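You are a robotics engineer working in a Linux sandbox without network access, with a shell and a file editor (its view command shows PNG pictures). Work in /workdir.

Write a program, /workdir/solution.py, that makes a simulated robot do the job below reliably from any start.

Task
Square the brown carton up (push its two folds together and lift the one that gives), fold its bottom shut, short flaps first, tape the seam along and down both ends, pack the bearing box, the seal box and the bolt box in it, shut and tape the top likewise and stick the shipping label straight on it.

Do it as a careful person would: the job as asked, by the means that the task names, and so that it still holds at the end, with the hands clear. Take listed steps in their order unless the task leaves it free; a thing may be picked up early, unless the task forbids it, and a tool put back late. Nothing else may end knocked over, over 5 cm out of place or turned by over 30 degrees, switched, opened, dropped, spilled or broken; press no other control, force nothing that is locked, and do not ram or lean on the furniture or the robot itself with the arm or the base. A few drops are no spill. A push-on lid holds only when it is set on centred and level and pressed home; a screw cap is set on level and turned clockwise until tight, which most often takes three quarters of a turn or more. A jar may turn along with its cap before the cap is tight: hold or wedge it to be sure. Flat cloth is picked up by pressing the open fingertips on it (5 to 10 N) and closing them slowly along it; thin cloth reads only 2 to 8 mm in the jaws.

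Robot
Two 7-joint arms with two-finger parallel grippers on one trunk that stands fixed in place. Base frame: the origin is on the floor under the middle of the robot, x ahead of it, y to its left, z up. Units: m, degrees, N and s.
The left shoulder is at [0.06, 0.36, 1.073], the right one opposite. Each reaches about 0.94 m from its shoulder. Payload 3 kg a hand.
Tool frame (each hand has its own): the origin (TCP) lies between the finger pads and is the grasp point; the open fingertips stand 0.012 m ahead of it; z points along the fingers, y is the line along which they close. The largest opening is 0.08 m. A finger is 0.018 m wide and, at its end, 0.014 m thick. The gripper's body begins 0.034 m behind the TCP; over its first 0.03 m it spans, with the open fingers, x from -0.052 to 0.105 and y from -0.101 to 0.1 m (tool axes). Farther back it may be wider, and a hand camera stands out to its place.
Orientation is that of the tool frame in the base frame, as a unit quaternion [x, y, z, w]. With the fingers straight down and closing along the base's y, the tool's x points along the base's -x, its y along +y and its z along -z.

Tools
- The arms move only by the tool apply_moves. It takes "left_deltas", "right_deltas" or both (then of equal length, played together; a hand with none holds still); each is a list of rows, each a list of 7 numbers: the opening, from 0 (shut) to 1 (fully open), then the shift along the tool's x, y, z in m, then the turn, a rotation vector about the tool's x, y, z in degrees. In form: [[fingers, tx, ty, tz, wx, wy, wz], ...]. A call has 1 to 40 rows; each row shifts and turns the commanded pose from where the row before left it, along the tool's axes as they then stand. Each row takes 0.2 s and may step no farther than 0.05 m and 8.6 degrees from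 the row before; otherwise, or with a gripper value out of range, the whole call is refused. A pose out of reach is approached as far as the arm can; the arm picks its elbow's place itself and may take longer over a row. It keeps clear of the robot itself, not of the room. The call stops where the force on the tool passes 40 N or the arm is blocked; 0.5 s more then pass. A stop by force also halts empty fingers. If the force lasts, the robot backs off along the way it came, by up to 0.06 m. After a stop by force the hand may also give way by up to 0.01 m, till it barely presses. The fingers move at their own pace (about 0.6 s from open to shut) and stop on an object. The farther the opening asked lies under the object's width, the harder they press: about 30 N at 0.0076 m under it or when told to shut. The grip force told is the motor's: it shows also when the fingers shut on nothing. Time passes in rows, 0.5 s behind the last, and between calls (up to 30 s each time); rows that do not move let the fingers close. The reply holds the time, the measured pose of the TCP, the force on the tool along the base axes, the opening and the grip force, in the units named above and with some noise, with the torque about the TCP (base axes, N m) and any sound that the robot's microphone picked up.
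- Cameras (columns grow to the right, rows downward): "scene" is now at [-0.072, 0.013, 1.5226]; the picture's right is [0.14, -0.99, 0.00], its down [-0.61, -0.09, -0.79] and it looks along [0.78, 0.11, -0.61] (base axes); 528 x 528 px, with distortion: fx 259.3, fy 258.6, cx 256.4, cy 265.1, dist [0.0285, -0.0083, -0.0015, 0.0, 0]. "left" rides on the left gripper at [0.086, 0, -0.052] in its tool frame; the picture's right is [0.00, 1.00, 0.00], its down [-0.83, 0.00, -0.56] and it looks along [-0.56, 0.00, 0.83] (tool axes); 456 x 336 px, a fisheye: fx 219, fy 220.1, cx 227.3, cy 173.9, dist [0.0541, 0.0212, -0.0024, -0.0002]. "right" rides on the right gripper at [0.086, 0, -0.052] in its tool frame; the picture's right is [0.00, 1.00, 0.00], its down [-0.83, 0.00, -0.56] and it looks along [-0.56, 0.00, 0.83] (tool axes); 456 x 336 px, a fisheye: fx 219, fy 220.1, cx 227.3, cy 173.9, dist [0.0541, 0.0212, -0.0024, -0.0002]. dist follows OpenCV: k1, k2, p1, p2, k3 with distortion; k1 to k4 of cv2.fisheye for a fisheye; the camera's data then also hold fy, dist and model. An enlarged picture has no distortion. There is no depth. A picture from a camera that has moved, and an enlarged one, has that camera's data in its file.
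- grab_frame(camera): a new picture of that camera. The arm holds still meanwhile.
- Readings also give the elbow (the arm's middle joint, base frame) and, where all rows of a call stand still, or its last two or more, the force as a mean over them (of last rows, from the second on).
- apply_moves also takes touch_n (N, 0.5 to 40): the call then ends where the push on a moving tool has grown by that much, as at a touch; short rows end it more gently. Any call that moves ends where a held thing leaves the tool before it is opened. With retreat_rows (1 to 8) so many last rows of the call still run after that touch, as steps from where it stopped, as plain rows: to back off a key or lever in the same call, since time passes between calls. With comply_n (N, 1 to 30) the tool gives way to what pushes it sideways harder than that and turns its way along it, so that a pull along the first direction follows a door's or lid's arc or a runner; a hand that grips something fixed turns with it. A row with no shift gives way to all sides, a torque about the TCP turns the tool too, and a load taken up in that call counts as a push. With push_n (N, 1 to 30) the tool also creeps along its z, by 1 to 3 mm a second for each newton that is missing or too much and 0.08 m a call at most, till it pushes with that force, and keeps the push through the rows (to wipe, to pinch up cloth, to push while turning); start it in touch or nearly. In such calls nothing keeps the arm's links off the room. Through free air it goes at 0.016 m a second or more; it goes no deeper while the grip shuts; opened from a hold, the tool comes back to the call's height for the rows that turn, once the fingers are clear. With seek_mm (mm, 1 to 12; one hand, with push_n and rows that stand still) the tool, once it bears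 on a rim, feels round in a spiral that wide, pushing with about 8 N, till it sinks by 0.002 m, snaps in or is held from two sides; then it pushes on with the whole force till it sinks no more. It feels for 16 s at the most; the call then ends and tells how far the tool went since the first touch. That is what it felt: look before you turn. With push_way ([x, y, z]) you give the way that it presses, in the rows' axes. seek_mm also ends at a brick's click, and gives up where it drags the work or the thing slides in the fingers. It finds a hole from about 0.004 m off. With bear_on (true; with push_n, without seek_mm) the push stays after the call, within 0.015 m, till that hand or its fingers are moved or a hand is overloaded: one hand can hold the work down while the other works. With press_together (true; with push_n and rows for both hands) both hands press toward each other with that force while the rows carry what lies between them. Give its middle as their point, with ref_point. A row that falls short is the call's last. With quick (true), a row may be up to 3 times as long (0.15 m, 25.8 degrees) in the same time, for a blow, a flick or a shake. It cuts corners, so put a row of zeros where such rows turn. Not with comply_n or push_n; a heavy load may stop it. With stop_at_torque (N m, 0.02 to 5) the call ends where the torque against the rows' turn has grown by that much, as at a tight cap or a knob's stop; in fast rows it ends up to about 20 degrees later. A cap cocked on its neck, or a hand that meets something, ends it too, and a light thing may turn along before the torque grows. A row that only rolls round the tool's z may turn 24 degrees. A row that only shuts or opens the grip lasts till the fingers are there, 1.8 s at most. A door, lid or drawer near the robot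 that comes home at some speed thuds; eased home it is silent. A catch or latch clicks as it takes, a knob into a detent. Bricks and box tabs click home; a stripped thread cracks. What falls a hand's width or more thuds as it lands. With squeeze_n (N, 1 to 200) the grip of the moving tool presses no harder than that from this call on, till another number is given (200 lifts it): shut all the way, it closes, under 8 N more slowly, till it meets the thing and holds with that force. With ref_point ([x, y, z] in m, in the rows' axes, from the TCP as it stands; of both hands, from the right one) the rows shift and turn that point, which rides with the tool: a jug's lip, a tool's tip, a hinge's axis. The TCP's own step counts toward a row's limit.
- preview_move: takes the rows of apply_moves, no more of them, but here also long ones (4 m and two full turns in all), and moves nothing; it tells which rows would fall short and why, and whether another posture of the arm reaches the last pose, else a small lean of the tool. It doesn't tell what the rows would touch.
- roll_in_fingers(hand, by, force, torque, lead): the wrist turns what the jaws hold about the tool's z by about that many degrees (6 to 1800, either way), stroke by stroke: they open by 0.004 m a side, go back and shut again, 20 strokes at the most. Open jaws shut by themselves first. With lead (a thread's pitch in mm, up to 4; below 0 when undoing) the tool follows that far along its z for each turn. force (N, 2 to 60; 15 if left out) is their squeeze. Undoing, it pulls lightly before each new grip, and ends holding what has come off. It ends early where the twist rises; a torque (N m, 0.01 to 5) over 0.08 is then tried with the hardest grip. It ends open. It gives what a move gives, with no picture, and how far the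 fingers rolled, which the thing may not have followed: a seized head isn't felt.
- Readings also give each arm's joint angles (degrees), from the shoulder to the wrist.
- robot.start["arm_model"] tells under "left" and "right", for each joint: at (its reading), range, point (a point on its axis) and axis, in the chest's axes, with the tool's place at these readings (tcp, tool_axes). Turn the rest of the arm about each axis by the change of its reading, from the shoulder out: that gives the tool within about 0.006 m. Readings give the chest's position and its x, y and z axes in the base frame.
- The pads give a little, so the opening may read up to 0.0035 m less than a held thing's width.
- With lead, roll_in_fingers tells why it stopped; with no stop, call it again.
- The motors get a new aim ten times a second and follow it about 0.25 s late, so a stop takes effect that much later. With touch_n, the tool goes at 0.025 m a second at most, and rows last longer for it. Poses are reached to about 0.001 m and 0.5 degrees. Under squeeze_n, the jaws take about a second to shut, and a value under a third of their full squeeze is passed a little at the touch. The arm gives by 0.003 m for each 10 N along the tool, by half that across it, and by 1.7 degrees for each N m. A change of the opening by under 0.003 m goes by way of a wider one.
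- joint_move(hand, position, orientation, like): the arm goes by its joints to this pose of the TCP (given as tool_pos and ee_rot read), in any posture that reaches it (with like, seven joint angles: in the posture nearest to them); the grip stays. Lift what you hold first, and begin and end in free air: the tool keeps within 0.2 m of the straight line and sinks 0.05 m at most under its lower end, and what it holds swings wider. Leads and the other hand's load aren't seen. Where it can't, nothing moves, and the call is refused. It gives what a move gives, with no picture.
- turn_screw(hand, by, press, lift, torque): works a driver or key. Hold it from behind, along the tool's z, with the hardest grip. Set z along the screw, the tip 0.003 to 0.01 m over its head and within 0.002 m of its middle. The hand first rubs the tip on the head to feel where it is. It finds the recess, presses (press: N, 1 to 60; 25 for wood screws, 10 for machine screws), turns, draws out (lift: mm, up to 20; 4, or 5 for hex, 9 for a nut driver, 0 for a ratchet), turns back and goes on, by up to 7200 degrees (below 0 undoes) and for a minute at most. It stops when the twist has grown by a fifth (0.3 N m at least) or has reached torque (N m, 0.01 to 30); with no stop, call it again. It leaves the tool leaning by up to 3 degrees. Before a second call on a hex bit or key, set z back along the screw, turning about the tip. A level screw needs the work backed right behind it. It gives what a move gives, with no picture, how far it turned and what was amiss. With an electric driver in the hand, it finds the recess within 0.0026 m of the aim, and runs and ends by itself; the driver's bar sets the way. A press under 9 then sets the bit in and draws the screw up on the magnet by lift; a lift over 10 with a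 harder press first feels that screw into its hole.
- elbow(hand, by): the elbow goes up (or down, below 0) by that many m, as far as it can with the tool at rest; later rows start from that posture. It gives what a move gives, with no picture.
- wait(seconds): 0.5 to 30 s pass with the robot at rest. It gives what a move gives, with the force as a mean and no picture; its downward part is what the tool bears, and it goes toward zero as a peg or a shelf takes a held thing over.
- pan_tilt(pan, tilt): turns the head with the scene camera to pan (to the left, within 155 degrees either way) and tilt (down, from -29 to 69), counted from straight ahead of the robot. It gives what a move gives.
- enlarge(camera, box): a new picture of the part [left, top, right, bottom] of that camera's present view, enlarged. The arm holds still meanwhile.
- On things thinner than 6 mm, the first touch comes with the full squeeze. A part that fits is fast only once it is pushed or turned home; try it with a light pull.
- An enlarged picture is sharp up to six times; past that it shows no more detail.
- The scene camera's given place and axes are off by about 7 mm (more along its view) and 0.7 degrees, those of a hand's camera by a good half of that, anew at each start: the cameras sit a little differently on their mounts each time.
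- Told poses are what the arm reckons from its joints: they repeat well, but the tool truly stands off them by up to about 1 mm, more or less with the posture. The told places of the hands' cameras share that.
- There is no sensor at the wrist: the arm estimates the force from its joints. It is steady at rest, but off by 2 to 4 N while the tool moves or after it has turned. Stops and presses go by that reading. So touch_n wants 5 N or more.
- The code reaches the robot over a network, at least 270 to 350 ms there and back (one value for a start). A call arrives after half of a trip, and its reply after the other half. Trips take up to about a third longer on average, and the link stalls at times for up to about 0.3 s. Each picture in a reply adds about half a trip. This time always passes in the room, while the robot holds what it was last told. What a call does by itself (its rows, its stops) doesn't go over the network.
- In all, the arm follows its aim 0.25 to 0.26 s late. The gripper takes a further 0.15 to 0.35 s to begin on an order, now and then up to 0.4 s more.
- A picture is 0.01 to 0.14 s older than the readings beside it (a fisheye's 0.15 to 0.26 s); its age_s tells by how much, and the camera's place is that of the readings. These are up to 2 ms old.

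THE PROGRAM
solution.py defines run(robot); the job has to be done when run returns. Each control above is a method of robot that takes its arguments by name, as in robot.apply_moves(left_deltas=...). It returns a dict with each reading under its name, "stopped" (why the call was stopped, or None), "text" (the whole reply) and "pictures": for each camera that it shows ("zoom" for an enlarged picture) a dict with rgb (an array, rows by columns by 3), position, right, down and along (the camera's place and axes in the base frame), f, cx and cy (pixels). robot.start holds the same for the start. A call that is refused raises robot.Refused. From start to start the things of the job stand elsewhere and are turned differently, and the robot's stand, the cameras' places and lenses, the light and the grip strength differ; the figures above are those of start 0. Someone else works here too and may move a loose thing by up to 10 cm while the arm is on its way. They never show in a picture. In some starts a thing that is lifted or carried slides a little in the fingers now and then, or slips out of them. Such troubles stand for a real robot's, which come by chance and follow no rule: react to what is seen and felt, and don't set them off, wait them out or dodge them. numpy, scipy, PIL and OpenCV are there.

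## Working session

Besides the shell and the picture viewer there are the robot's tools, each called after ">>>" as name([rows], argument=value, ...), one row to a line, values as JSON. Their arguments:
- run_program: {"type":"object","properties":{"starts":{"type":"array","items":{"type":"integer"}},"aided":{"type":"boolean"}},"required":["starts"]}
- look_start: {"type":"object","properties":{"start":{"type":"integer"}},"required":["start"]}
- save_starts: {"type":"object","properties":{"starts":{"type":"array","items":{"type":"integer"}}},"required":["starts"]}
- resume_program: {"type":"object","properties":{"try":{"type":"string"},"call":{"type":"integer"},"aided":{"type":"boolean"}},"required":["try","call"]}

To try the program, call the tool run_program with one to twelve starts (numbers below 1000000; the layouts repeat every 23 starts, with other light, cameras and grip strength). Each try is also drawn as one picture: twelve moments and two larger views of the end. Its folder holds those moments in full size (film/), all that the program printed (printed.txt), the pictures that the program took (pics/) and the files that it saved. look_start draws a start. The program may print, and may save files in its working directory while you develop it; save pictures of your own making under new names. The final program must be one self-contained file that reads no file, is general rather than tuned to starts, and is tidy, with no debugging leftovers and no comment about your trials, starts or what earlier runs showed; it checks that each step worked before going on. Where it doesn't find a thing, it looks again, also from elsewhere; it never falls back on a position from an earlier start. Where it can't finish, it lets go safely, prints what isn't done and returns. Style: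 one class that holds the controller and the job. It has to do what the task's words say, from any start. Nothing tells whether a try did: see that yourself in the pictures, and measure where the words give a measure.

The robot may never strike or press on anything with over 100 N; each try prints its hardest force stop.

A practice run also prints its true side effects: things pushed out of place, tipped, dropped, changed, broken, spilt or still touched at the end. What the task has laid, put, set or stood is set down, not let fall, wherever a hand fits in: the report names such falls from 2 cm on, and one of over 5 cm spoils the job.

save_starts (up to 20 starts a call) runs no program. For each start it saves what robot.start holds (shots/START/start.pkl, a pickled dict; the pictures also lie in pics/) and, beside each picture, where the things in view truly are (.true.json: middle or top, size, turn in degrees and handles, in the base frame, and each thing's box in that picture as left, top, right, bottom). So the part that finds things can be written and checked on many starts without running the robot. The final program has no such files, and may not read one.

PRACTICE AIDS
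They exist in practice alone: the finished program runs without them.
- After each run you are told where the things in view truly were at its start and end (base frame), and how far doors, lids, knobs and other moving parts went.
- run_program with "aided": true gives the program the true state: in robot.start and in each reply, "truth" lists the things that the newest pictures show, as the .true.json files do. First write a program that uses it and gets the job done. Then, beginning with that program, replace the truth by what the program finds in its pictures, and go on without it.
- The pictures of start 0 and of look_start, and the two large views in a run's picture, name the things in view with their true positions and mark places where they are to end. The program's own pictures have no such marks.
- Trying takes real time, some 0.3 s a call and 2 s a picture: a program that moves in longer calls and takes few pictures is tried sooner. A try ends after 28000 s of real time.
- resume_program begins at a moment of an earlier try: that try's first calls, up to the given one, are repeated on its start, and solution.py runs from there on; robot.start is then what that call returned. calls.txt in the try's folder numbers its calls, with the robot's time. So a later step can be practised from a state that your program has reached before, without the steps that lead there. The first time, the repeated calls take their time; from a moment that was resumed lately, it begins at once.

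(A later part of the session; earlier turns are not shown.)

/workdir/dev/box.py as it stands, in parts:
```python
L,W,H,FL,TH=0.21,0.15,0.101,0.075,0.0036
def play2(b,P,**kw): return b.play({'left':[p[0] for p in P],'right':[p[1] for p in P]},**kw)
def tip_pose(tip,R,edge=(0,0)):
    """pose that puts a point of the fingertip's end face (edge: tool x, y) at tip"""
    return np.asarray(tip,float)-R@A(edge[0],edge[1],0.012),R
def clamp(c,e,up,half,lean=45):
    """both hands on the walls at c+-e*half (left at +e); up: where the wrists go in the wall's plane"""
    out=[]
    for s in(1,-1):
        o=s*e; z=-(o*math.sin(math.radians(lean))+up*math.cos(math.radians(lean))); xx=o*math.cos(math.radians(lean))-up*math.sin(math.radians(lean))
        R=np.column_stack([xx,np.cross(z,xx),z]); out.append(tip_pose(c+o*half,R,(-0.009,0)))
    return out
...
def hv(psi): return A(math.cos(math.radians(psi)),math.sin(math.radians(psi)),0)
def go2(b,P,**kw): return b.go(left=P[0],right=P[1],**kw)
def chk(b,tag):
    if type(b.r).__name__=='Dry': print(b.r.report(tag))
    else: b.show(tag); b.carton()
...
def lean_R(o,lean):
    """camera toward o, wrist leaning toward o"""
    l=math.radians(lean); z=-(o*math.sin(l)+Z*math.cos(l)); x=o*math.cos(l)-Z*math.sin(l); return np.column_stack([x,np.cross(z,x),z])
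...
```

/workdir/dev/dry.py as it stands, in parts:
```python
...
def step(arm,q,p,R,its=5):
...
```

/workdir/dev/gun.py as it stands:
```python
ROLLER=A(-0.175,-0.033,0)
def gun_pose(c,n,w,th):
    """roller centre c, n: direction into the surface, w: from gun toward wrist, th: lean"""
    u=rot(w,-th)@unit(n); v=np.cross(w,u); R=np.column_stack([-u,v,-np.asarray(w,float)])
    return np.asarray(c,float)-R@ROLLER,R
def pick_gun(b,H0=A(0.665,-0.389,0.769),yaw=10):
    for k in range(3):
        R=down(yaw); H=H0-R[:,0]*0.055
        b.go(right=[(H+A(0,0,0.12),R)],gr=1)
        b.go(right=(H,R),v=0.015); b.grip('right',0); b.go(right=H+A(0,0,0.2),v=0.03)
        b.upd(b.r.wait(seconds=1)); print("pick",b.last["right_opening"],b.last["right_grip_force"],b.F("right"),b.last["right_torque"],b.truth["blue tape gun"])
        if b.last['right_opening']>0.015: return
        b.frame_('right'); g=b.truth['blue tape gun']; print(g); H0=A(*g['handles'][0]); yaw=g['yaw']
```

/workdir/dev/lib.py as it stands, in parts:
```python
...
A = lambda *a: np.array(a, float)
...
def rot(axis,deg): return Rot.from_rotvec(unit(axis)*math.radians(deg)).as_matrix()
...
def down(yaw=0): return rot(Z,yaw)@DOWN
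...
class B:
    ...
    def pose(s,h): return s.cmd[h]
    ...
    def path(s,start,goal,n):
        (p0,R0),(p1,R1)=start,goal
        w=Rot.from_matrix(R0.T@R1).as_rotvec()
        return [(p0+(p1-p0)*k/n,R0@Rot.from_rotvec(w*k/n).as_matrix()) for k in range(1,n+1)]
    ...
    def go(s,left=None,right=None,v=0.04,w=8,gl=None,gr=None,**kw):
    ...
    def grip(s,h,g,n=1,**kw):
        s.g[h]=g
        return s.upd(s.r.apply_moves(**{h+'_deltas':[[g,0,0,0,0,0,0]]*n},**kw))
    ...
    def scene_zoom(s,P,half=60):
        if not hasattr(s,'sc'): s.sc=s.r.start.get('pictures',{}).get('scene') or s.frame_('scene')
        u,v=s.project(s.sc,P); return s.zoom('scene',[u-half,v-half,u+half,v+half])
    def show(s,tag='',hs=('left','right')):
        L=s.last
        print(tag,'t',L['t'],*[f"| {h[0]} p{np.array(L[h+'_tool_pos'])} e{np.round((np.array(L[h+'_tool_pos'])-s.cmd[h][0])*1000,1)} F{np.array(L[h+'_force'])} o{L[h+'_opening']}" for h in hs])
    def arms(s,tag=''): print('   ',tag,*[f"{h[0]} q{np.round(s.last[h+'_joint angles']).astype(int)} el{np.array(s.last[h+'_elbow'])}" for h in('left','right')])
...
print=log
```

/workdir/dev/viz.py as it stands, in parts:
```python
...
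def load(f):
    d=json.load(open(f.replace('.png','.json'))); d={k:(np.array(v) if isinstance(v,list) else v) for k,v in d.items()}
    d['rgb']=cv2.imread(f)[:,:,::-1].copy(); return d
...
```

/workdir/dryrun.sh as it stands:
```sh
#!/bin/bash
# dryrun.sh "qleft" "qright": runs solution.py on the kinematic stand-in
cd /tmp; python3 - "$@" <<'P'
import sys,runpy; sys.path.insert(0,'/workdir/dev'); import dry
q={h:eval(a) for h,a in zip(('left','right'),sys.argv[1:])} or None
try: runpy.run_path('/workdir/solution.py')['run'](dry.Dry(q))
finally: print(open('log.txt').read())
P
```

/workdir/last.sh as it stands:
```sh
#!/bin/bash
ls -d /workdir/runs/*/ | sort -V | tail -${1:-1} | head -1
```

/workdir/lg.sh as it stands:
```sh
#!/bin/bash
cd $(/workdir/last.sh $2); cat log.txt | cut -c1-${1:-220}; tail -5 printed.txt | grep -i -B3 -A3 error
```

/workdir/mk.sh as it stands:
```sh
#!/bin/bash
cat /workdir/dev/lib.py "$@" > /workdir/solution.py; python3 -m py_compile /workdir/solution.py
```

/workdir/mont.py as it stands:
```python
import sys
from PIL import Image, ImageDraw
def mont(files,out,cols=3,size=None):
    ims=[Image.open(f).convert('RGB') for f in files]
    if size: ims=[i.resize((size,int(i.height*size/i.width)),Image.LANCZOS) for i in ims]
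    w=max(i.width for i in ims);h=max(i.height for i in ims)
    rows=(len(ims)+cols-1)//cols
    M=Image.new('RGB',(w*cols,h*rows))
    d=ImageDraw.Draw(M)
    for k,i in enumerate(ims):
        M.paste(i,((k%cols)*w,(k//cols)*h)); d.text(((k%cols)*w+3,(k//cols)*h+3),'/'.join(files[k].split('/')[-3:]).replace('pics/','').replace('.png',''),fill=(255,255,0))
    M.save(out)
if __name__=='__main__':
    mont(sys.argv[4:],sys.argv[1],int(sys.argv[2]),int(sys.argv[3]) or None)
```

```bash
cd /workdir && ./lg.sh 220 | grep -v 'l q\['; d=$(./last.sh); tail -3 $d/calls.txt;  python3 mont.py /tmp/m.png 1 600 $d/pics/*zoom.png
```

```text
left t 280.1 | l p[ 0.6961 -0.02    0.9339] e[0.1 0.7 8.8] F[-2.8  9.2 19.2] o0.08 | r p[0.5043 0.0314 1.0835] e[ 0.7 -0.9  3.7] F[-7.  -0.1  0.8] o0.022
[  0.1165   0.     -55.    ] t 283.4 | l p[ 0.6962 -0.0203  0.9339] e[0.2 0.4 8.8] F[-3.8  8.7 19.3] o0.08 | r p[0.4663 0.0535 1.051 ] e[0.  1.4 7.1] F[-10.5   2.6  11.2] o0.022
[  0.1125  -0.01   -60.    ] t 285.2 | l p[ 0.6978 -0.0209  0.9339] e[ 1.8 -0.2  8.8] F[ 5.3  2.9 19.1] o0.0783 | r p[0.4564 0.0612 1.0323] e[-4.   6.   9.7] F[-20.9   6.8  21.6] o0.0226
   TEXT ['stopped in row 3 (right hand): the force on the tool passed its limit at 40 N (the readings are from after the stop); the commanded pose is now the measured one']
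[  0.1115  -0.02   -60.    ] t 287.0 | l p[ 0.6989 -0.0207  0.9342] e[0. 0. 0.] F[-1.7  7.4  8.6] o0.0795 | r p[0.4561 0.063  1.0239] e[0. 0. 0.] F[-5.9 -1.1 -0.1] o0.022
[  0.1115  -0.03   -60.    ] t 288.9 | l p[ 0.6991 -0.0209  0.9343] e[ 0.2 -0.2  0.1] F[-1.7  6.2  7.9] o0.0795 | r p[0.4611 0.0549 1.0029] e[-0.2  0.1  0.3] F[-7.2  0.5  0.5] o0.022
[  0.1115  -0.04   -60.    ] t 290.2 | l p[ 0.6991 -0.0208  0.9342] e[ 0.2 -0.1  0. ] F[-1.9  6.1  8.5] o0.0795 | r p[0.4609 0.0547 0.9931] e[-0.4 -0.1  0.5] F[-9.2 -0.2  2.2] o0.022
[  0.1115  -0.05   -60.    ] t 291.6 | l p[ 0.6991 -0.0208  0.9342] e[ 0.2 -0.1  0. ] F[-1.5  6.3  7.8] o0.0795 | r p[0.4611 0.0546 0.983 ] e[-0.2 -0.2  0.4] F[-9.4  2.1  2.1] o0.022
[  0.1115  -0.06   -60.    ] t 292.9 | l p[ 0.6991 -0.0208  0.9342] e[ 0.2 -0.1  0. ] F[-1.5  6.9  8.1] o0.0795 | r p[0.4611 0.055  0.9732] e[-0.2  0.2  0.6] F[-7.2  0.3  1.5] o0.022
[  0.1115  -0.07   -60.    ] t 294.1 | l p[ 0.6991 -0.0208  0.9342] e[ 0.2 -0.1  0. ] F[-1.1  6.5  7.8] o0.0795 | r p[0.4615 0.0546 0.9631] e[ 0.2 -0.2  0.5] F[-10.8   0.    1.4] o0.022
[  0.1135  -0.055  -56.    ] t 296.0 | l p[ 0.6991 -0.0207  0.9342] e[0.2 0.  0. ] F[-1.7  6.6  8.1] o0.0795 | r p[0.4671 0.0516 0.9877] e[ 0.1 -0.1  1. ] F[-5.3 -0.6 -1.1] o0.022
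[  0.1135  -0.055  -52.    ] t 297.5 | l p[ 0.699  -0.0207  0.9342] e[0.1 0.  0. ] F[-1.5  6.7  7.7] o0.0795 | r p[0.4751 0.0478 0.9961] e[0.1 0.3 0.9] F[-7.2  0.3  0.1] o0.022
[  0.1135  -0.055  -48.    ] t 299.0 | l p[ 0.699  -0.0207  0.9342] e[0.1 0.  0. ] F[-1.6  8.2  9.6] o0.0795 | r p[0.4835 0.0429 1.0043] e[ 0.  -0.1  1.2] F[-4.3 -0.5  1.2] o0.022
[  0.1135  -0.055  -44.    ] t 300.5 | l p[ 0.699  -0.0207  0.9342] e[0.1 0.  0. ] F[-1.5  7.2  9.4] o0.0795 | r p[0.4924 0.0381 1.0114] e[-0.  -0.1  1.1] F[-7.2 -1.   1.7] o0.022
   TEXT ['heard: snap']
[  0.1135  -0.055  -40.    ] t 302.0 | l p[ 0.699  -0.0208  0.9342] e[ 0.1 -0.1  0. ] F[-0.2  6.6  8.7] o0.0795 | r p[0.5011 0.0339 1.0185] e[-0.7  0.7  1.7] F[-8.5  1.3  1.3] o0.022
[  0.1595  -0.04   -40.    ] t 304.8 | l p[ 0.6989 -0.0207  0.9342] e[0. 0. 0.] F[-0.3  6.9  9.6] o0.0795 | r p[0.4607 0.055  1.0323] e[-0.5  0.2  0.5] F[-6.1 -2.  -0.4] o0.022
away t 306.3 | l p[ 0.6987 -0.0207  0.9342] e[-0.2  0.   0. ] F[-1.7  7.6  9.2] o0.0798 | r p[0.471  0.0499 1.1116] e[-0.5  0.6  0.5] F[-8.7 -0.7  0.1] o0.022
    walls 89.8 None bot LRFB [89.8, None, 90.1, 90.1] top [0.0, None, 1.3, -0.0] [[0.652, -0.151, 0.866], -22.0, 90]
away t 310.1 | l p[ 0.6989 -0.0206  0.9342] e[0.  0.1 0. ] F[-3.1  6.6  8.3] o0.0795 | r p[ 0.7953 -0.1216  1.1953] e[-1.1  1.8  3.8] F[-5.3 -1.3 -2.7] o0.022
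    walls 89.8 None bot LRFB [89.8, None, 90.1, 90.1] top [0.0, None, 1.2, 0.0] [[0.652, -0.151, 0.866], -22.0, 90]
124 310.1 s apply_moves
125 310.5 s grab_frame
126 311.1 s enlarge
```

View /tmp/m.png

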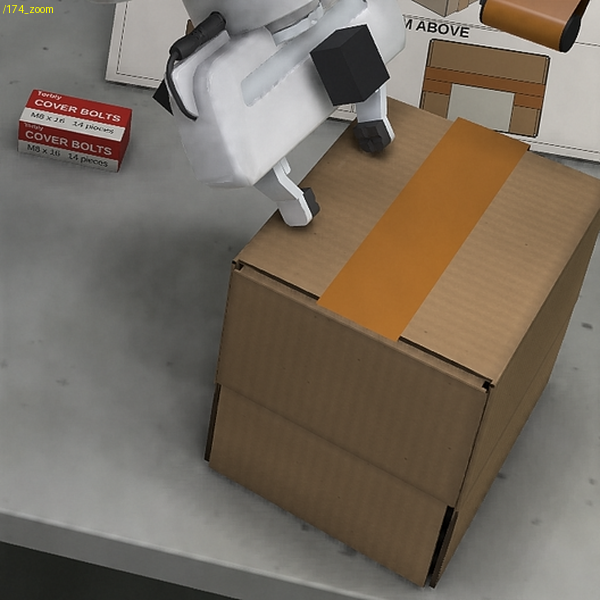

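```bash
cd /workdir
cat > dev/e23.py <<'E'
def run(robot):
    b=B(robot); c=A(0.679,-0.061,0.866); psi=62; h=hv(psi); t=np.cross(Z,h); zt=0.9165; real=type(robot).__name__!='Dry'
    hz=A(c[0],c[1],zt); b.arms()
    G=lambda s,z,f:gun_pose(hz+t*s+Z*(z-0.0035),-Z,-h,f)
    s0=0.105+0.0045
    b.cmd['right']=G(s0+0.002,0.0115,-40); b.cmd['right']=(b.cmd['right'][0]+A(0.001,-0.001,0.0035),b.cmd['right'][1]); b.g['right']=0
    G=lambda s,z,f:gun_pose(hz+t*s+Z*z,-Z,-h,f)
    p,R=tip_pose(A(0.669,-0.076,zt)+hv(64)*0.062+Z*(TH-0.006),lean_R(hv(64),35),(0.009,0)); b.cmd['left']=(p,R)
    b.go(left=p-Z*0.004); b.show('left')
    K=[[s0+0.016,0.008,-50],[s0+0.016,-0.012,-60]]+[[s0+d,-0.012,-60] for d in(0.012,0.010,0.008,0.006,0.004)]+[[s0+0.004,z,-60] for z in np.arange(-0.02,-0.081,-0.008)]
    for k in A(*K,[s0+0.006,-0.055,-56],[s0+0.008,-0.055,-40],[s0+0.05,-0.04,-40]):
        b.go(right=G(*k),v=0.005,w=3); b.show(str(k))
    b.go(right=G(0.2,0.02,-22)); chk(b,'away')
    b.go(right=G(0.1,0.1,0)); b.go(right=G(-0.1,0.1,0));chk(b,'away')
    if real: b.scene_zoom(c+Z*0.03+t*0.08,45)
E
./mk.sh dev/box.py dev/gun.py dev/e23.py
```

```text
(no output)
```

>>> resume_program(try="035_start9", call=106, aided=true)

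```text
start 9: the program ran to its end; ended at 317 s after 24 calls; force stops 0; side effects: pk carton back bottom is still touched; pk gun is still touched; picture: runs/037_start9/film.png
truly, at the start (base frame, m): bearing box middle [0.65, 0.34, 0.752], turned -93.0 degrees; brown carton inside top [0.685, 0.06, 0.818], turned -90.0 degrees; seal box middle [0.66, 0.24, 0.75], turned -86.0 degrees; bolt box middle [0.91, 0.175, 0.757], turned -93.0 degrees; shipping label middle [0.815, 0.335, 0.815], turned -90.0 degrees; brown carton back bottom flap middle [0.641, -0.09, 0.751], turned to 0.0 degrees (shut 90.0, open 0.0); brown carton right bottom flap middle [0.645, -0.12, 0.744], turned to -0.0 degrees (shut 90.0, open 0.0); brown carton front bottom flap middle [0.641, 0.06, 0.742], turned to 0.0 degrees (shut 90.0, open 0.0); brown carton left bottom flap middle [0.645, 0.09, 0.748], turned to 0.0 degrees (shut 90.0, open 0.0); brown carton back wall middle [0.73, -0.09, 0.751], turned to 178.0 degrees (shut 90.0, open 0.0); brown carton left wall middle [0.73, 0.09, 0.748], turned to 2.0 degrees (shut 90.0, open 0.0); brown carton back top flap middle [0.819, -0.09, 0.751], turned to 0.0 degrees (shut 90.0, open 0.0); brown carton front top flap middle [0.819, 0.06, 0.742], turned to 0.0 degrees (shut 90.0, open 0.0); brown carton left top flap middle [0.815, 0.09, 0.748], turned to 0.0 degrees (shut 90.0, open 0.0); blue tape gun middle [0.754, -0.356, 0.769], turned 10.0 degrees
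truly, at the end (base frame, m): brown carton middle [0.636, -0.147, 0.866], turned -25.0 degrees; bearing box middle [0.65, 0.34, 0.752], turned -93.0 degrees; brown carton inside top [0.669, -0.078, 0.911], turned -25.0 degrees; seal box middle [0.66, 0.24, 0.75], turned -86.0 degrees; bolt box middle [0.91, 0.175, 0.757], turned -93.0 degrees; shipping label middle [0.815, 0.335, 0.815], turned -90.0 degrees; brown carton back bottom flap middle [0.686, -0.043, 0.917], turned to 90.1 degrees (shut 90.0, open 0.0); blue tape gun middle [0.81, -0.136, 1.152], turned -134.0 degrees; brown carton back wall middle [0.702, -0.008, 0.866], turned to 90.2 degrees (shut 90.0, open 0.0); brown carton left bottom flap middle [0.607, -0.048, 0.913], turned to 89.8 degrees (shut 90.0, open 0.0); brown carton front bottom flap middle [0.652, -0.113, 0.917], turned to 90.1 degrees (shut 90.0, open 0.0); brown carton right wall middle [0.766, -0.124, 0.866], turned to 89.8 degrees (shut 90.0, open 0.0); brown carton left wall middle [0.573, -0.032, 0.866], turned to 89.8 degrees (shut 90.0, open 0.0); brown carton back top flap middle [0.702, -0.008, 0.778], turned to -0.6 degrees (shut 90.0, open 0.0); brown carton left top flap middle [0.573, -0.032, 0.781], turned to 0.0 degrees (shut 90.0, open 0.0); brown carton front top flap middle [0.637, -0.146, 0.778], turned to 2.2 degrees (shut 90.0, open 0.0)
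truly, parts that move: brown carton back bottom flap turns from 90 (shut) to 0 (open) degrees: 0 at the start, 0 to 90.3 on the way, 90.1 at the end; brown carton right bottom flap turns from 90 (shut) to 0 (open) degrees: -0 at the start, -0 to -0 on the way, -0 at the end; brown carton front bottom flap turns from 90 (shut) to 0 (open) degrees: 0 at the start, 0 to 90.2 on the way, 90.1 at the end; brown carton left bottom flap turns from 90 (shut) to 0 (open) degrees: 0 at the start, 0 to 90 on the way, 89.8 at the end; brown carton back wall turns from 90 (shut) to 0 (open) degrees: 178 at the start, 90.2 to 178 on the way, 90.2 at the end; brown carton left wall turns from 90 (shut) to 0 (open) degrees: 2 at the start, 2 to 89.8 on the way, 89.8 at the end; brown carton back top flap turns from 90 (shut) to 0 (open) degrees: 0 at the start, -1 to 0 on the way, -0.6 at the end; brown carton front top flap turns from 90 (shut) to 0 (open) degrees: 0 at the start, 0 to 3.5 on the way, 2.2 at the end
```

```bash
cd /workdir && ./lg.sh 220 | grep -v 'l q\[' | sed 's/l p\[[^]]*\]//'; d=$(./last.sh); tail -3 $d/calls.txt;  python3 mont.py /tmp/m.png 1 600 $d/pics/*zoom.png
```

```text
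left t 280.1 |  e[0.1 0.7 8.8] F[-2.7  9.4 19.1] o0.08 | r p[0.5045 0.0316 1.0835] e[-0.1  0.3  0.2] F[-7.8  0.2  1.7] o0.022
[  0.1255   0.008  -50.    ] t 283.0 |  e[0.2 0.8 8.8] F[-2.9  8.  19.3] o0.08 | r p[0.4687 0.0505 1.063 ] e[ 0.1 -0.4  0.7] F[-6.5 -0.8 -1.1] o0.022
[  0.1255  -0.012  -60.    ] t 285.9 |  e[0.2 0.6 8.8] F[-5.3  9.1 20.1] o0.0798 | r p[0.4482 0.0612 1.0215] e[-0.7 -0.1  0.9] F[-6.2 -0.2  0.2] o0.022
[  0.1215  -0.012  -60.    ] t 286.9 |  e[0.2 0.5 8.8] F[-5.6  9.5 21. ] o0.0798 | r p[0.4515 0.0601 1.0215] e[-1.   0.7  0.9] F[-8.  -1.3  0.8] o0.022
[  0.1195  -0.012  -60.    ] t 288.0 |  e[0.3 0.2 8.8] F[-4.9  8.6 20.3] o0.0798 | r p[0.4531 0.059  1.0216] e[-1.1  0.5  1. ] F[-8.1 -1.1  1.3] o0.022
   TEXT ['heard: rip']
[  0.1175  -0.012  -60.    ] t 289.1 |  e[0.6 0.2 8.6] F[-4.2  8.2 20. ] o0.0798 | r p[0.4542 0.0582 1.0214] e[-1.8  0.6  0.8] F[-8.8  0.4  2.2] o0.022
[  0.1155  -0.012  -60.    ] t 290.2 |  e[0.7 0.  8.6] F[-4.1  8.7 20.6] o0.0798 | r p[0.456  0.057  1.0219] e[-1.8  0.4  1.3] F[-10.7   1.4   1.9] o0.022
   TEXT ['heard: rip']
[  0.1135  -0.012  -60.    ] t 291.3 |  e[0.9 0.  8.6] F[-2.7  8.  20.2] o0.0798 | r p[0.4574 0.0569 1.0211] e[-2.1  1.2  0.5] F[-11.    2.9   2.4] o0.0223
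[  0.1135  -0.02   -60.    ] t 292.6 |  e[0.9 0.  8.6] F[-3.1  8.  20.5] o0.0798 | r p[0.4577 0.0567 1.0129] e[-1.8  1.   0.3] F[-11.4   1.8   1.7] o0.0223
[  0.1135  -0.028  -60.    ] t 293.9 |  e[1.  0.1 8.6] F[-2.7  7.7 20.5] o0.0798 | r p[0.4574 0.0568 1.0051] e[-2.1  1.1  0.5] F[-11.6   0.8   0.6] o0.0223
   TEXT ['heard: rip']
[  0.1135  -0.036  -60.    ] t 295.2 |  e[1.  0.1 8.6] F[-2.8  7.7 20.9] o0.0798 | r p[0.4571 0.0571 0.997 ] e[-2.4  1.4  0.4] F[-10.5   0.8   1.3] o0.0223
[  0.1135  -0.044  -60.    ] t 296.5 |  e[1.  0.1 8.6] F[-3.1  8.2 20.8] o0.0798 | r p[0.457  0.0571 0.9894] e[-2.5  1.4  0.8] F[-9.6  0.6  2.4] o0.0223
[  0.1135  -0.052  -60.    ] t 297.8 |  e[1.  0.1 8.6] F[-2.5  7.6 20.8] o0.0798 | r p[0.4572 0.0569 0.981 ] e[-2.3  1.2  0.4] F[-10.8   1.5   2.3] o0.0223
[  0.1135  -0.06   -60.    ] t 299.0 |  e[1.  0.1 8.6] F[-2.4  8.5 21.7] o0.0798 | r p[0.4568 0.0568 0.9726] e[-2.7  1.1  0. ] F[-8.   1.3  2.5] o0.0223
[  0.1135  -0.068  -60.    ] t 300.3 |  e[1.1 0.1 8.6] F[-3.1  7.7 22.2] o0.0798 | r p[0.4573 0.057  0.9649] e[-2.2  1.3  0.3] F[-10.2   1.9   0.5] o0.0223
[  0.1135  -0.076  -60.    ] t 301.6 |  e[1.1 0.1 8.6] F[-2.7  8.2 22.5] o0.0798 | r p[0.4567 0.0572 0.9569] e[-2.8  1.5  0.3] F[-10.1   0.1   2.7] o0.0223
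[  0.1155  -0.055  -56.    ] t 303.9 |  e[1.1 0.1 8.6] F[-2.4  8.4 21.8] o0.0798 | r p[0.4638 0.0532 0.9873] e[-1.4  0.5  0.6] F[-7.  -1.5  1.5] o0.0223
   TEXT ['heard: snap']
[  0.1175  -0.055  -40.    ] t 306.8 |  e[1.1 0.1 8.6] F[-1.7  8.5 20.9] o0.0798 | r p[0.4972 0.0358 1.0167] e[-1.1  0.7 -0.1] F[-7.9  1.1  0. ] o0.0223
[  0.1595  -0.04   -40.    ] t 309.4 |  e[1.1 0.1 8.6] F[-2.4  8.1 21.4] o0.0798 | r p[0.4602 0.0552 1.0323] e[-1.   0.4  0.5] F[-6.2 -0.3 -1.3] o0.0223
away t 311.7 |  e[1.1 0.6 8.7] F[-2.1  5.5 20.4] o0.0798 | r p[0.4712 0.05   1.1109] e[-0.3  0.7 -0.2] F[-6.6 -0.7 -1.2] o0.022
    walls 89.8 None bot LRFB [89.8, None, 90.1, 90.1] top [0.0, None, 2.3, -0.6] [[0.636, -0.147, 0.866], -25.0, 90]
away t 315.6 |  e[1.  0.6 8.7] F[-1.7  6.9 18.6] o0.0798 | r p[ 0.7968 -0.1226  1.1858] e[ 0.4  0.8 -5.7] F[-7.3 -1.4 -1.7] o0.022
    walls 89.8 None bot LRFB [89.8, None, 90.1, 90.1] top [0.0, None, 2.2, -0.6] [[0.636, -0.147, 0.866], -25.0, 90]
128 315.6 s apply_moves
129 316.0 s grab_frame
130 316.6 s enlarge
```

View /tmp/m.png

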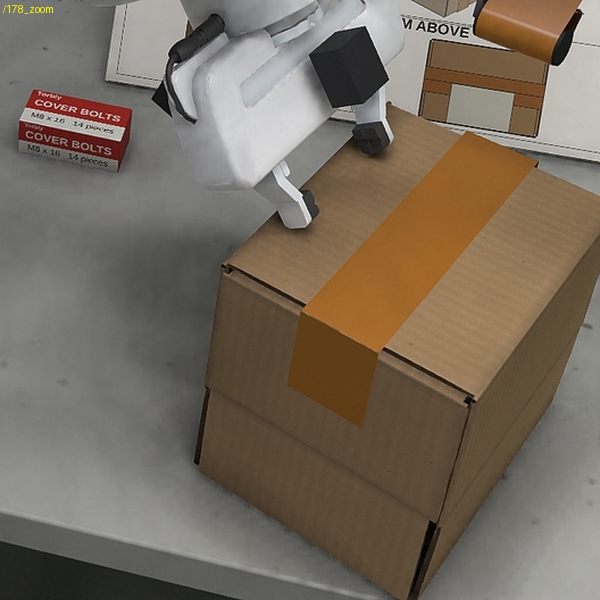

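```bash
cd /workdir
cat > dev/p5.py <<'E'
import sys,json; sys.path.insert(0,'/workdir/dev')
from lib import *; from kin import *; from dry import *
from builtins import print
exec(open('/workdir/dev/box.py').read())
arm=ARM['left']
for s in range(9):
    T={}
    for cam in('scene','left','right'):
        d=json.load(open(f'shots/{s}/pics/000_{cam}.true.json'))
        for t in (d['things'] if isinstance(d,dict) else d): T[t['name']]=t
    print(s,{k:(np.round(T[k]['centre'],2).tolist(),T[k].get('yaw')) for k in('bolt box','bearing box','seal box','label feeder','blue tape gun','brown carton') if k in T})
    if 'bolt box' not in T: continue
    t=T['bolt box']; p=A(*t['centre'])+Z*0.011; out=[]
    for az in(t['yaw'],t['yaw']+180):
        for al in(0,28):
            R=lean_R(hv(az),-al); q,e,a=arm.ik(p,R,None,80); out.append((round(az),al,round(e*1000),round(q[3])))
    print('    ',out)
E
python3 dev/p5.py; python3 -c "
import json;d=json.load(open('/workdir/shots/9/pics/000_scene.true.json'));print([t for t in (d['things'] if isinstance(d,dict) else d) if 'label' in t['name'] or 'bolt' in t['name'] or 'leaf' in t['name']])"
```

```text
0 {'bolt box': ([0.92, 0.16, 0.76], -101.0), 'bearing box': ([0.61, 0.34, 0.75], -78.0), 'seal box': ([0.6, 0.25, 0.75], -85.0), 'label feeder': ([0.79, 0.33, 0.78], -56.0), 'brown carton': ([0.67, 0.07, 0.74], -89.0)}
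     [(-101, 0, 157, 10), (-101, 28, 130, 10), (79, 0, 259, 10), (79, 28, 112, 33)]
1 {'bolt box': ([0.89, 0.22, 0.76], -91.0), 'bearing box': ([0.61, 0.34, 0.75], -65.0), 'seal box': ([0.66, 0.25, 0.75], -120.0), 'label feeder': ([0.81, 0.38, 0.78], -128.0), 'blue tape gun': ([0.8, -0.32, 0.77], 36.0), 'brown carton': ([0.67, 0.08, 0.74], -89.0)}
     [(-91, 0, 56, 52), (-91, 28, 97, 10), (89, 0, 58, 10), (89, 28, 162, 26)]
2 {'bolt box': ([0.92, 0.17, 0.76], -86.0), 'bearing box': ([0.65, 0.36, 0.75], -101.0), 'seal box': ([0.6, 0.22, 0.75], -121.0)}
     [(-86, 0, 293, 10), (-86, 28, 137, 28), (94, 0, 149, 84), (94, 28, 131, 35)]
3 {'bolt box': ([0.9, 0.15, 0.76], -84.0), 'bearing box': ([0.67, 0.36, 0.75], -86.0), 'seal box': ([0.62, 0.21, 0.75], -89.0), 'blue tape gun': ([0.78, -0.34, 0.77], 10.0)}
     [(-84, 0, 159, 10), (-84, 28, 70, 30), (96, 0, 111, 10), (96, 28, 238, 10)]
4 {'bolt box': ([0.9, 0.25, 0.76], -80.0), 'bearing box': ([0.71, 0.39, 0.75], -73.0), 'seal box': ([0.64, 0.23, 0.75], -79.0), 'label feeder': ([0.78, 0.26, 0.78], -100.0), 'brown carton': ([0.64, 0.07, 0.74], -90.0)}
     [(-80, 0, 57, 24), (-80, 28, 50, 10), (100, 0, 42, 29), (100, 28, 107, 28)]
5 {'bolt box': ([0.91, 0.17, 0.76], -105.0), 'bearing box': ([0.78, 0.39, 0.75], -92.0), 'seal box': ([0.75, 0.28, 0.75], -64.0), 'brown carton': ([0.67, 0.05, 0.74], -71.0)}
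     [(-105, 0, 119, 37), (-105, 28, 219, 10), (75, 0, 94, 52), (75, 28, 130, 22)]
6 {'bolt box': ([0.92, 0.19, 0.76], -104.0), 'bearing box': ([0.67, 0.32, 0.75], -65.0), 'seal box': ([0.79, 0.24, 0.75], -123.0), 'label feeder': ([0.81, 0.39, 0.78], -85.0), 'brown carton': ([0.67, 0.03, 0.74], -77.0)}
     [(-104, 0, 190, 18), (-104, 28, 118, 51), (76, 0, 80, 32), (76, 28, 85, 33)]
7 {'bolt box': ([0.92, 0.16, 0.76], -95.0), 'bearing box': ([0.66, 0.33, 0.75], -95.0), 'seal box': ([0.66, 0.22, 0.75], -99.0), 'label feeder': ([0.78, 0.28, 0.78], -81.0), 'blue tape gun': ([0.81, -0.35, 0.77], 2.0)}
     [(-95, 0, 103, 29), (-95, 28, 208, 10), (85, 0, 123, 10), (85, 28, 118, 35)]
8 {'bolt box': ([0.91, 0.18, 0.76], -93.0), 'bearing box': ([0.65, 0.34, 0.75], -93.0), 'seal box': ([0.66, 0.24, 0.75], -86.0), 'label feeder': ([0.84, 0.34, 0.78], -90.0), 'blue tape gun': ([0.75, -0.36, 0.77], 10.0), 'brown carton': ([0.73, 0.06, 0.74], -90.0)}
     [(-93, 0, 90, 54), (-93, 28, 245, 12), (87, 0, 118, 10), (87, 28, 153, 41)]
[{'name': 'bolt box', 'centre': [0.91, 0.175, 0.757], 'size': [0.085, 0.045, 0.034], 'yaw': -93.0, 'tilt': 0, 'foot_top_z': [0.74, 0.774], 'box': [272, 283, 289, 296]}, {'name': 'shipping label', 'centre': [0.815, 0.335, 0.815], 'size': [0.076, 0.114, 0.0], 'yaw': -90.0, 'tilt': 0, 'foot_top_z': [0.814, 0.816], 'box': [237, 279, 257, 295]}]
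```

```bash
cd /workdir && cat > dev/p6.py <<'E'
import sys,json; sys.path.insert(0,'/workdir/dev')
from lib import *; from kin import *; from dry import *
from builtins import print
exec(open('/workdir/dev/box.py').read())
arm=ARM['left']
for z in(0.765,0.93):
  for lam in(0,10,20,30,40,50):
    R=lean_R(-X,lam); q,e,a=arm.ik(A(0.6,0.36,z),R); x=0.6; o=[]
    for lim in(55,45,38):
        while q[3]>lim and x<1.3: x+=0.002; q,e=step(arm,q,A(x,0.36,z),R)
        o.append((lim,round(x-0.06,3)))
    print(z,lam,o,np.round(q))
q=A(0,0,0,90,0,90,0); print(arm.fk(q,True)[2])
E
python3 dev/p6.py
```

```text
0.765 0 [(55, 0.78), (45, 0.792), (38, 0.798)] [ 0. 79. -0. 36.  0. 66. -0.]
0.765 10 [(55, 0.812), (45, 0.824), (38, 0.83)] [ 0. 80. -0. 35.  0. 54. -0.]
0.765 20 [(55, 0.838), (45, 0.85), (38, 0.856)] [-0. 82.  1. 36. -1. 42.  0.]
0.765 30 [(55, 0.856), (45, 0.87), (38, 0.876)] [ 0. 85. -0. 35.  0. 30. -0.]
0.765 40 [(55, 0.868), (45, 0.882), (38, 0.888)] [-1. 88.  3. 34. -5. 18.  2.]
0.765 50 [(55, 0.838), (45, 0.87), (38, 0.88)] [ 16.  91. -31.  38.  71.   9. -37.]
0.93 0 [(55, 0.784), (45, 0.796), (38, 0.802)] [-0. 65.  1. 36. -1. 79.  0.]
0.93 10 [(55, 0.82), (45, 0.832), (38, 0.838)] [-0. 67.  1. 36. -1. 67.  0.]
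0.93 20 [(55, 0.852), (45, 0.864), (38, 0.87)] [-0. 68.  0. 36. -0. 55.  0.]
0.93 30 [(55, 0.878), (45, 0.89), (38, 0.896)] [ 0. 70. -0. 37.  0. 43. -0.]
0.93 40 [(55, 0.898), (45, 0.91), (38, 0.916)] [ 0. 73. -1. 37.  1. 30. -0.]
0.93 50 [(55, 0.91), (45, 0.922), (38, 0.928)] [ 0. 77. -0. 36.  0. 18. -0.]
[[0.06   0.36   1.073 ]
 [0.06   0.36   1.073 ]
 [0.06   0.36   1.389 ]
 [0.1426 0.36   1.389 ]
 [0.5265 0.3601 1.4714]
 [0.5265 0.3601 1.4714]
 [0.6145 0.3601 1.3644]]
```

```bash
cd /workdir
cat > dev/e24.py <<'E'
def run(robot):
    b=B(robot); c=A(0.669,-0.078,0.866); psi=65; h=hv(psi); t=np.cross(Z,h); real=type(robot).__name__!='Dry'
    b.g['right']=0; b.arms()
    b.go(left=[b.pose('left')[0]+Z*0.05+h*0.03,(A(0.6,0.25,1.08),down(-60))]); chk(b,'left off')
    R=down(10); Hd=A(0.665,-0.389,0.769)-R[:,0]*0.060
    b.go(right=[(A(0.72,-0.36,1.10),rot(np.cross(Z,hv(45)),-50)@down(45)),(Hd+Z*0.16,R)],v=0.02,w=5); chk(b,'flat')
    b.go(right=Hd+Z*0.03,v=0.02); b.go(right=Hd+Z*0.002,v=0.005); b.grip('right',0.6); chk(b,'set'); b.go(right=Hd+Z*0.15)
    if real: print(b.truth['blue tape gun'])
    def cl(c,p,half,psi=psi):
        h=hv(psi); t=np.cross(Z,h); return clamp(c,h,Z*math.cos(math.radians(p))+t*math.sin(math.radians(p)),half)
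    hw=W/2+TH
    P=cl(c,65,hw+0.03); go2(b,[(p+Z*0.14,R) for p,R in P],gl=1,gr=1); go2(b,P); chk(b,'beside')
    go2(b,cl(c,65,hw-0.005),v=0.01); chk(b,'clamped')
    c1=A(0.68,-0.04,0.92)
    go2(b,cl(c+Z*0.05,65,hw-0.005),v=0.02)
    play2(b,[cl(c+Z*0.05+(c1-c-Z*0.05)*k,65-90*k,hw-0.005,psi+15*k) for k in np.linspace(0,1,20)]); chk(b,'tipped')
    c2=A(0.68,-0.04,0.74+L/2+TH)
    go2(b,cl(c2+Z*0.01,-25,hw-0.005,80),v=0.02); go2(b,cl(c2,-25,hw-0.005,80),v=0.004); chk(b,'down')
    go2(b,cl(c2,-25,hw+0.02,80),v=0.01); chk(b,'tower')
    if real: b.scene_zoom(c2,60)
    c3=c2+Z*0.015; play2(b,[cl(c2+Z*0.015*k,-25+90*k,hw+0.02,80) for k in np.linspace(0,1,13)]); chk(b,'beside')
    go2(b,cl(c3,65,hw-0.005,80),v=0.01); chk(b,'clamped')
    go2(b,cl(c3+Z*0.04,65,hw-0.005,80),v=0.02)
    c4=A(0.66,-0.09,0.74+TH+H/2)
    t80=np.cross(Z,hv(80)); 
    play2(b,[cl(c3+Z*0.04+(c4-t*0.015+Z*0.06-c3-Z*0.04)*k,65-90*k,hw-0.005,80-15*k) for k in np.linspace(0,1,20)]); chk(b,'tipped')
    go2(b,cl(c4-t*0.015+Z*0.01,-25,hw-0.005),v=0.02); go2(b,cl(c4-t*0.015,-25,hw-0.005),v=0.004); chk(b,'down')
    go2(b,cl(c4-t*0.015,-25,hw+0.02),v=0.01); chk(b,'upright')
    if real: b.scene_zoom(c2,60)
E
./mk.sh dev/box.py dev/gun.py dev/e24.py; ./dryrun.sh "[1,50,32,76,13,61,-99]" "[-43,47,75,93,72,26,58]" | cut -c1-190
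```

```text
     l q[  1  50  32  76  13  61 -99] el[0.3462 0.3113 1.2225] r q[-43  47  75  93  72  26  58] el[ 0.2941 -0.4692  1.2729]
left off       marg L51(j2) R52(j2) q4 73/93 q6 58/26 ely 0.34 gap 162 err 0 | [-7,0,19,117,0,63,-48] [-43,47,75,93,72,26,58]
flat           marg L57(j4) R52(j2) q4 117/94 q6 63/21 ely 0.34 gap 329 err 0 | [-7,0,19,117,0,63,-48] [-29,33,31,99,-20,54,1]
set            marg L57(j4) R50(j2) q4 117/97 q6 63/40 ely 0.34 gap 499 err 0 | [-7,0,19,117,0,63,-48] [-24,49,24,97,-29,40,5]
beside         marg L2(j7) R1(j5) q4 100/99 q6 16/1 ely 0.45 gap 237 err 37 | [-30,70,64,100,57,16,-206] [-74,94,74,133,-163,36,-1]
clamped        marg L1(j7) R1(j5) q4 100/129 q6 11/37 ely 0.45 gap 168 err 37 | [-29,73,67,100,58,11,-208] [-68,94,75,129,-163,39,1]
tipped         marg L2(j7) R1(j5) q4 73/102 q6 11/29 ely 0.45 gap 167 err 32 | [0,51,23,73,31,77,-85] [-53,95,88,102,-51,62,-32]
down           marg L41(j2) R0(j2) q4 71/100 q6 73/59 ely 0.33 gap 167 err 0 | [1,58,22,71,30,73,-88] [-52,99,82,100,-54,59,-36]
tower          marg L41(j2) R0(j2) q4 71/101 q6 73/59 ely 0.34 gap 184 err 0 | [-1,57,21,72,30,74,-90] [-56,99,82,102,-54,60,-37]
beside         marg L2(j7) R0(j2) q4 72/102 q6 -17/16 ely 0.52 gap 217 err 18 | [-44,96,82,113,39,-17,-207] [-63,96,73,115,-161,16,-9]
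clamped        marg L1(j2) R3(j2) q4 112/113 q6 -20/17 ely 0.51 gap 170 err 20 | [-41,98,84,112,38,-20,-207] [-59,96,73,113,-161,18,-8]
tipped         marg L3(j7) R2(j2) q4 28/115 q6 -21/19 ely 0.51 gap 166 err 14 | [8,80,37,32,8,93,-82] [-65,92,76,117,-57,42,-24]
down           marg L16(j2) R3(j2) q4 32/114 q6 90/39 ely 0.27 gap 166 err 20 | [11,83,26,32,17,90,-87] [-63,96,71,114,-59,39,-28]
upright        marg L16(j2) R4(j2) q4 32/115 q6 90/39 ely 0.27 gap 182 err 23 | [9,83,27,32,16,91,-88] [-67,95,70,116,-59,40,-29]
```

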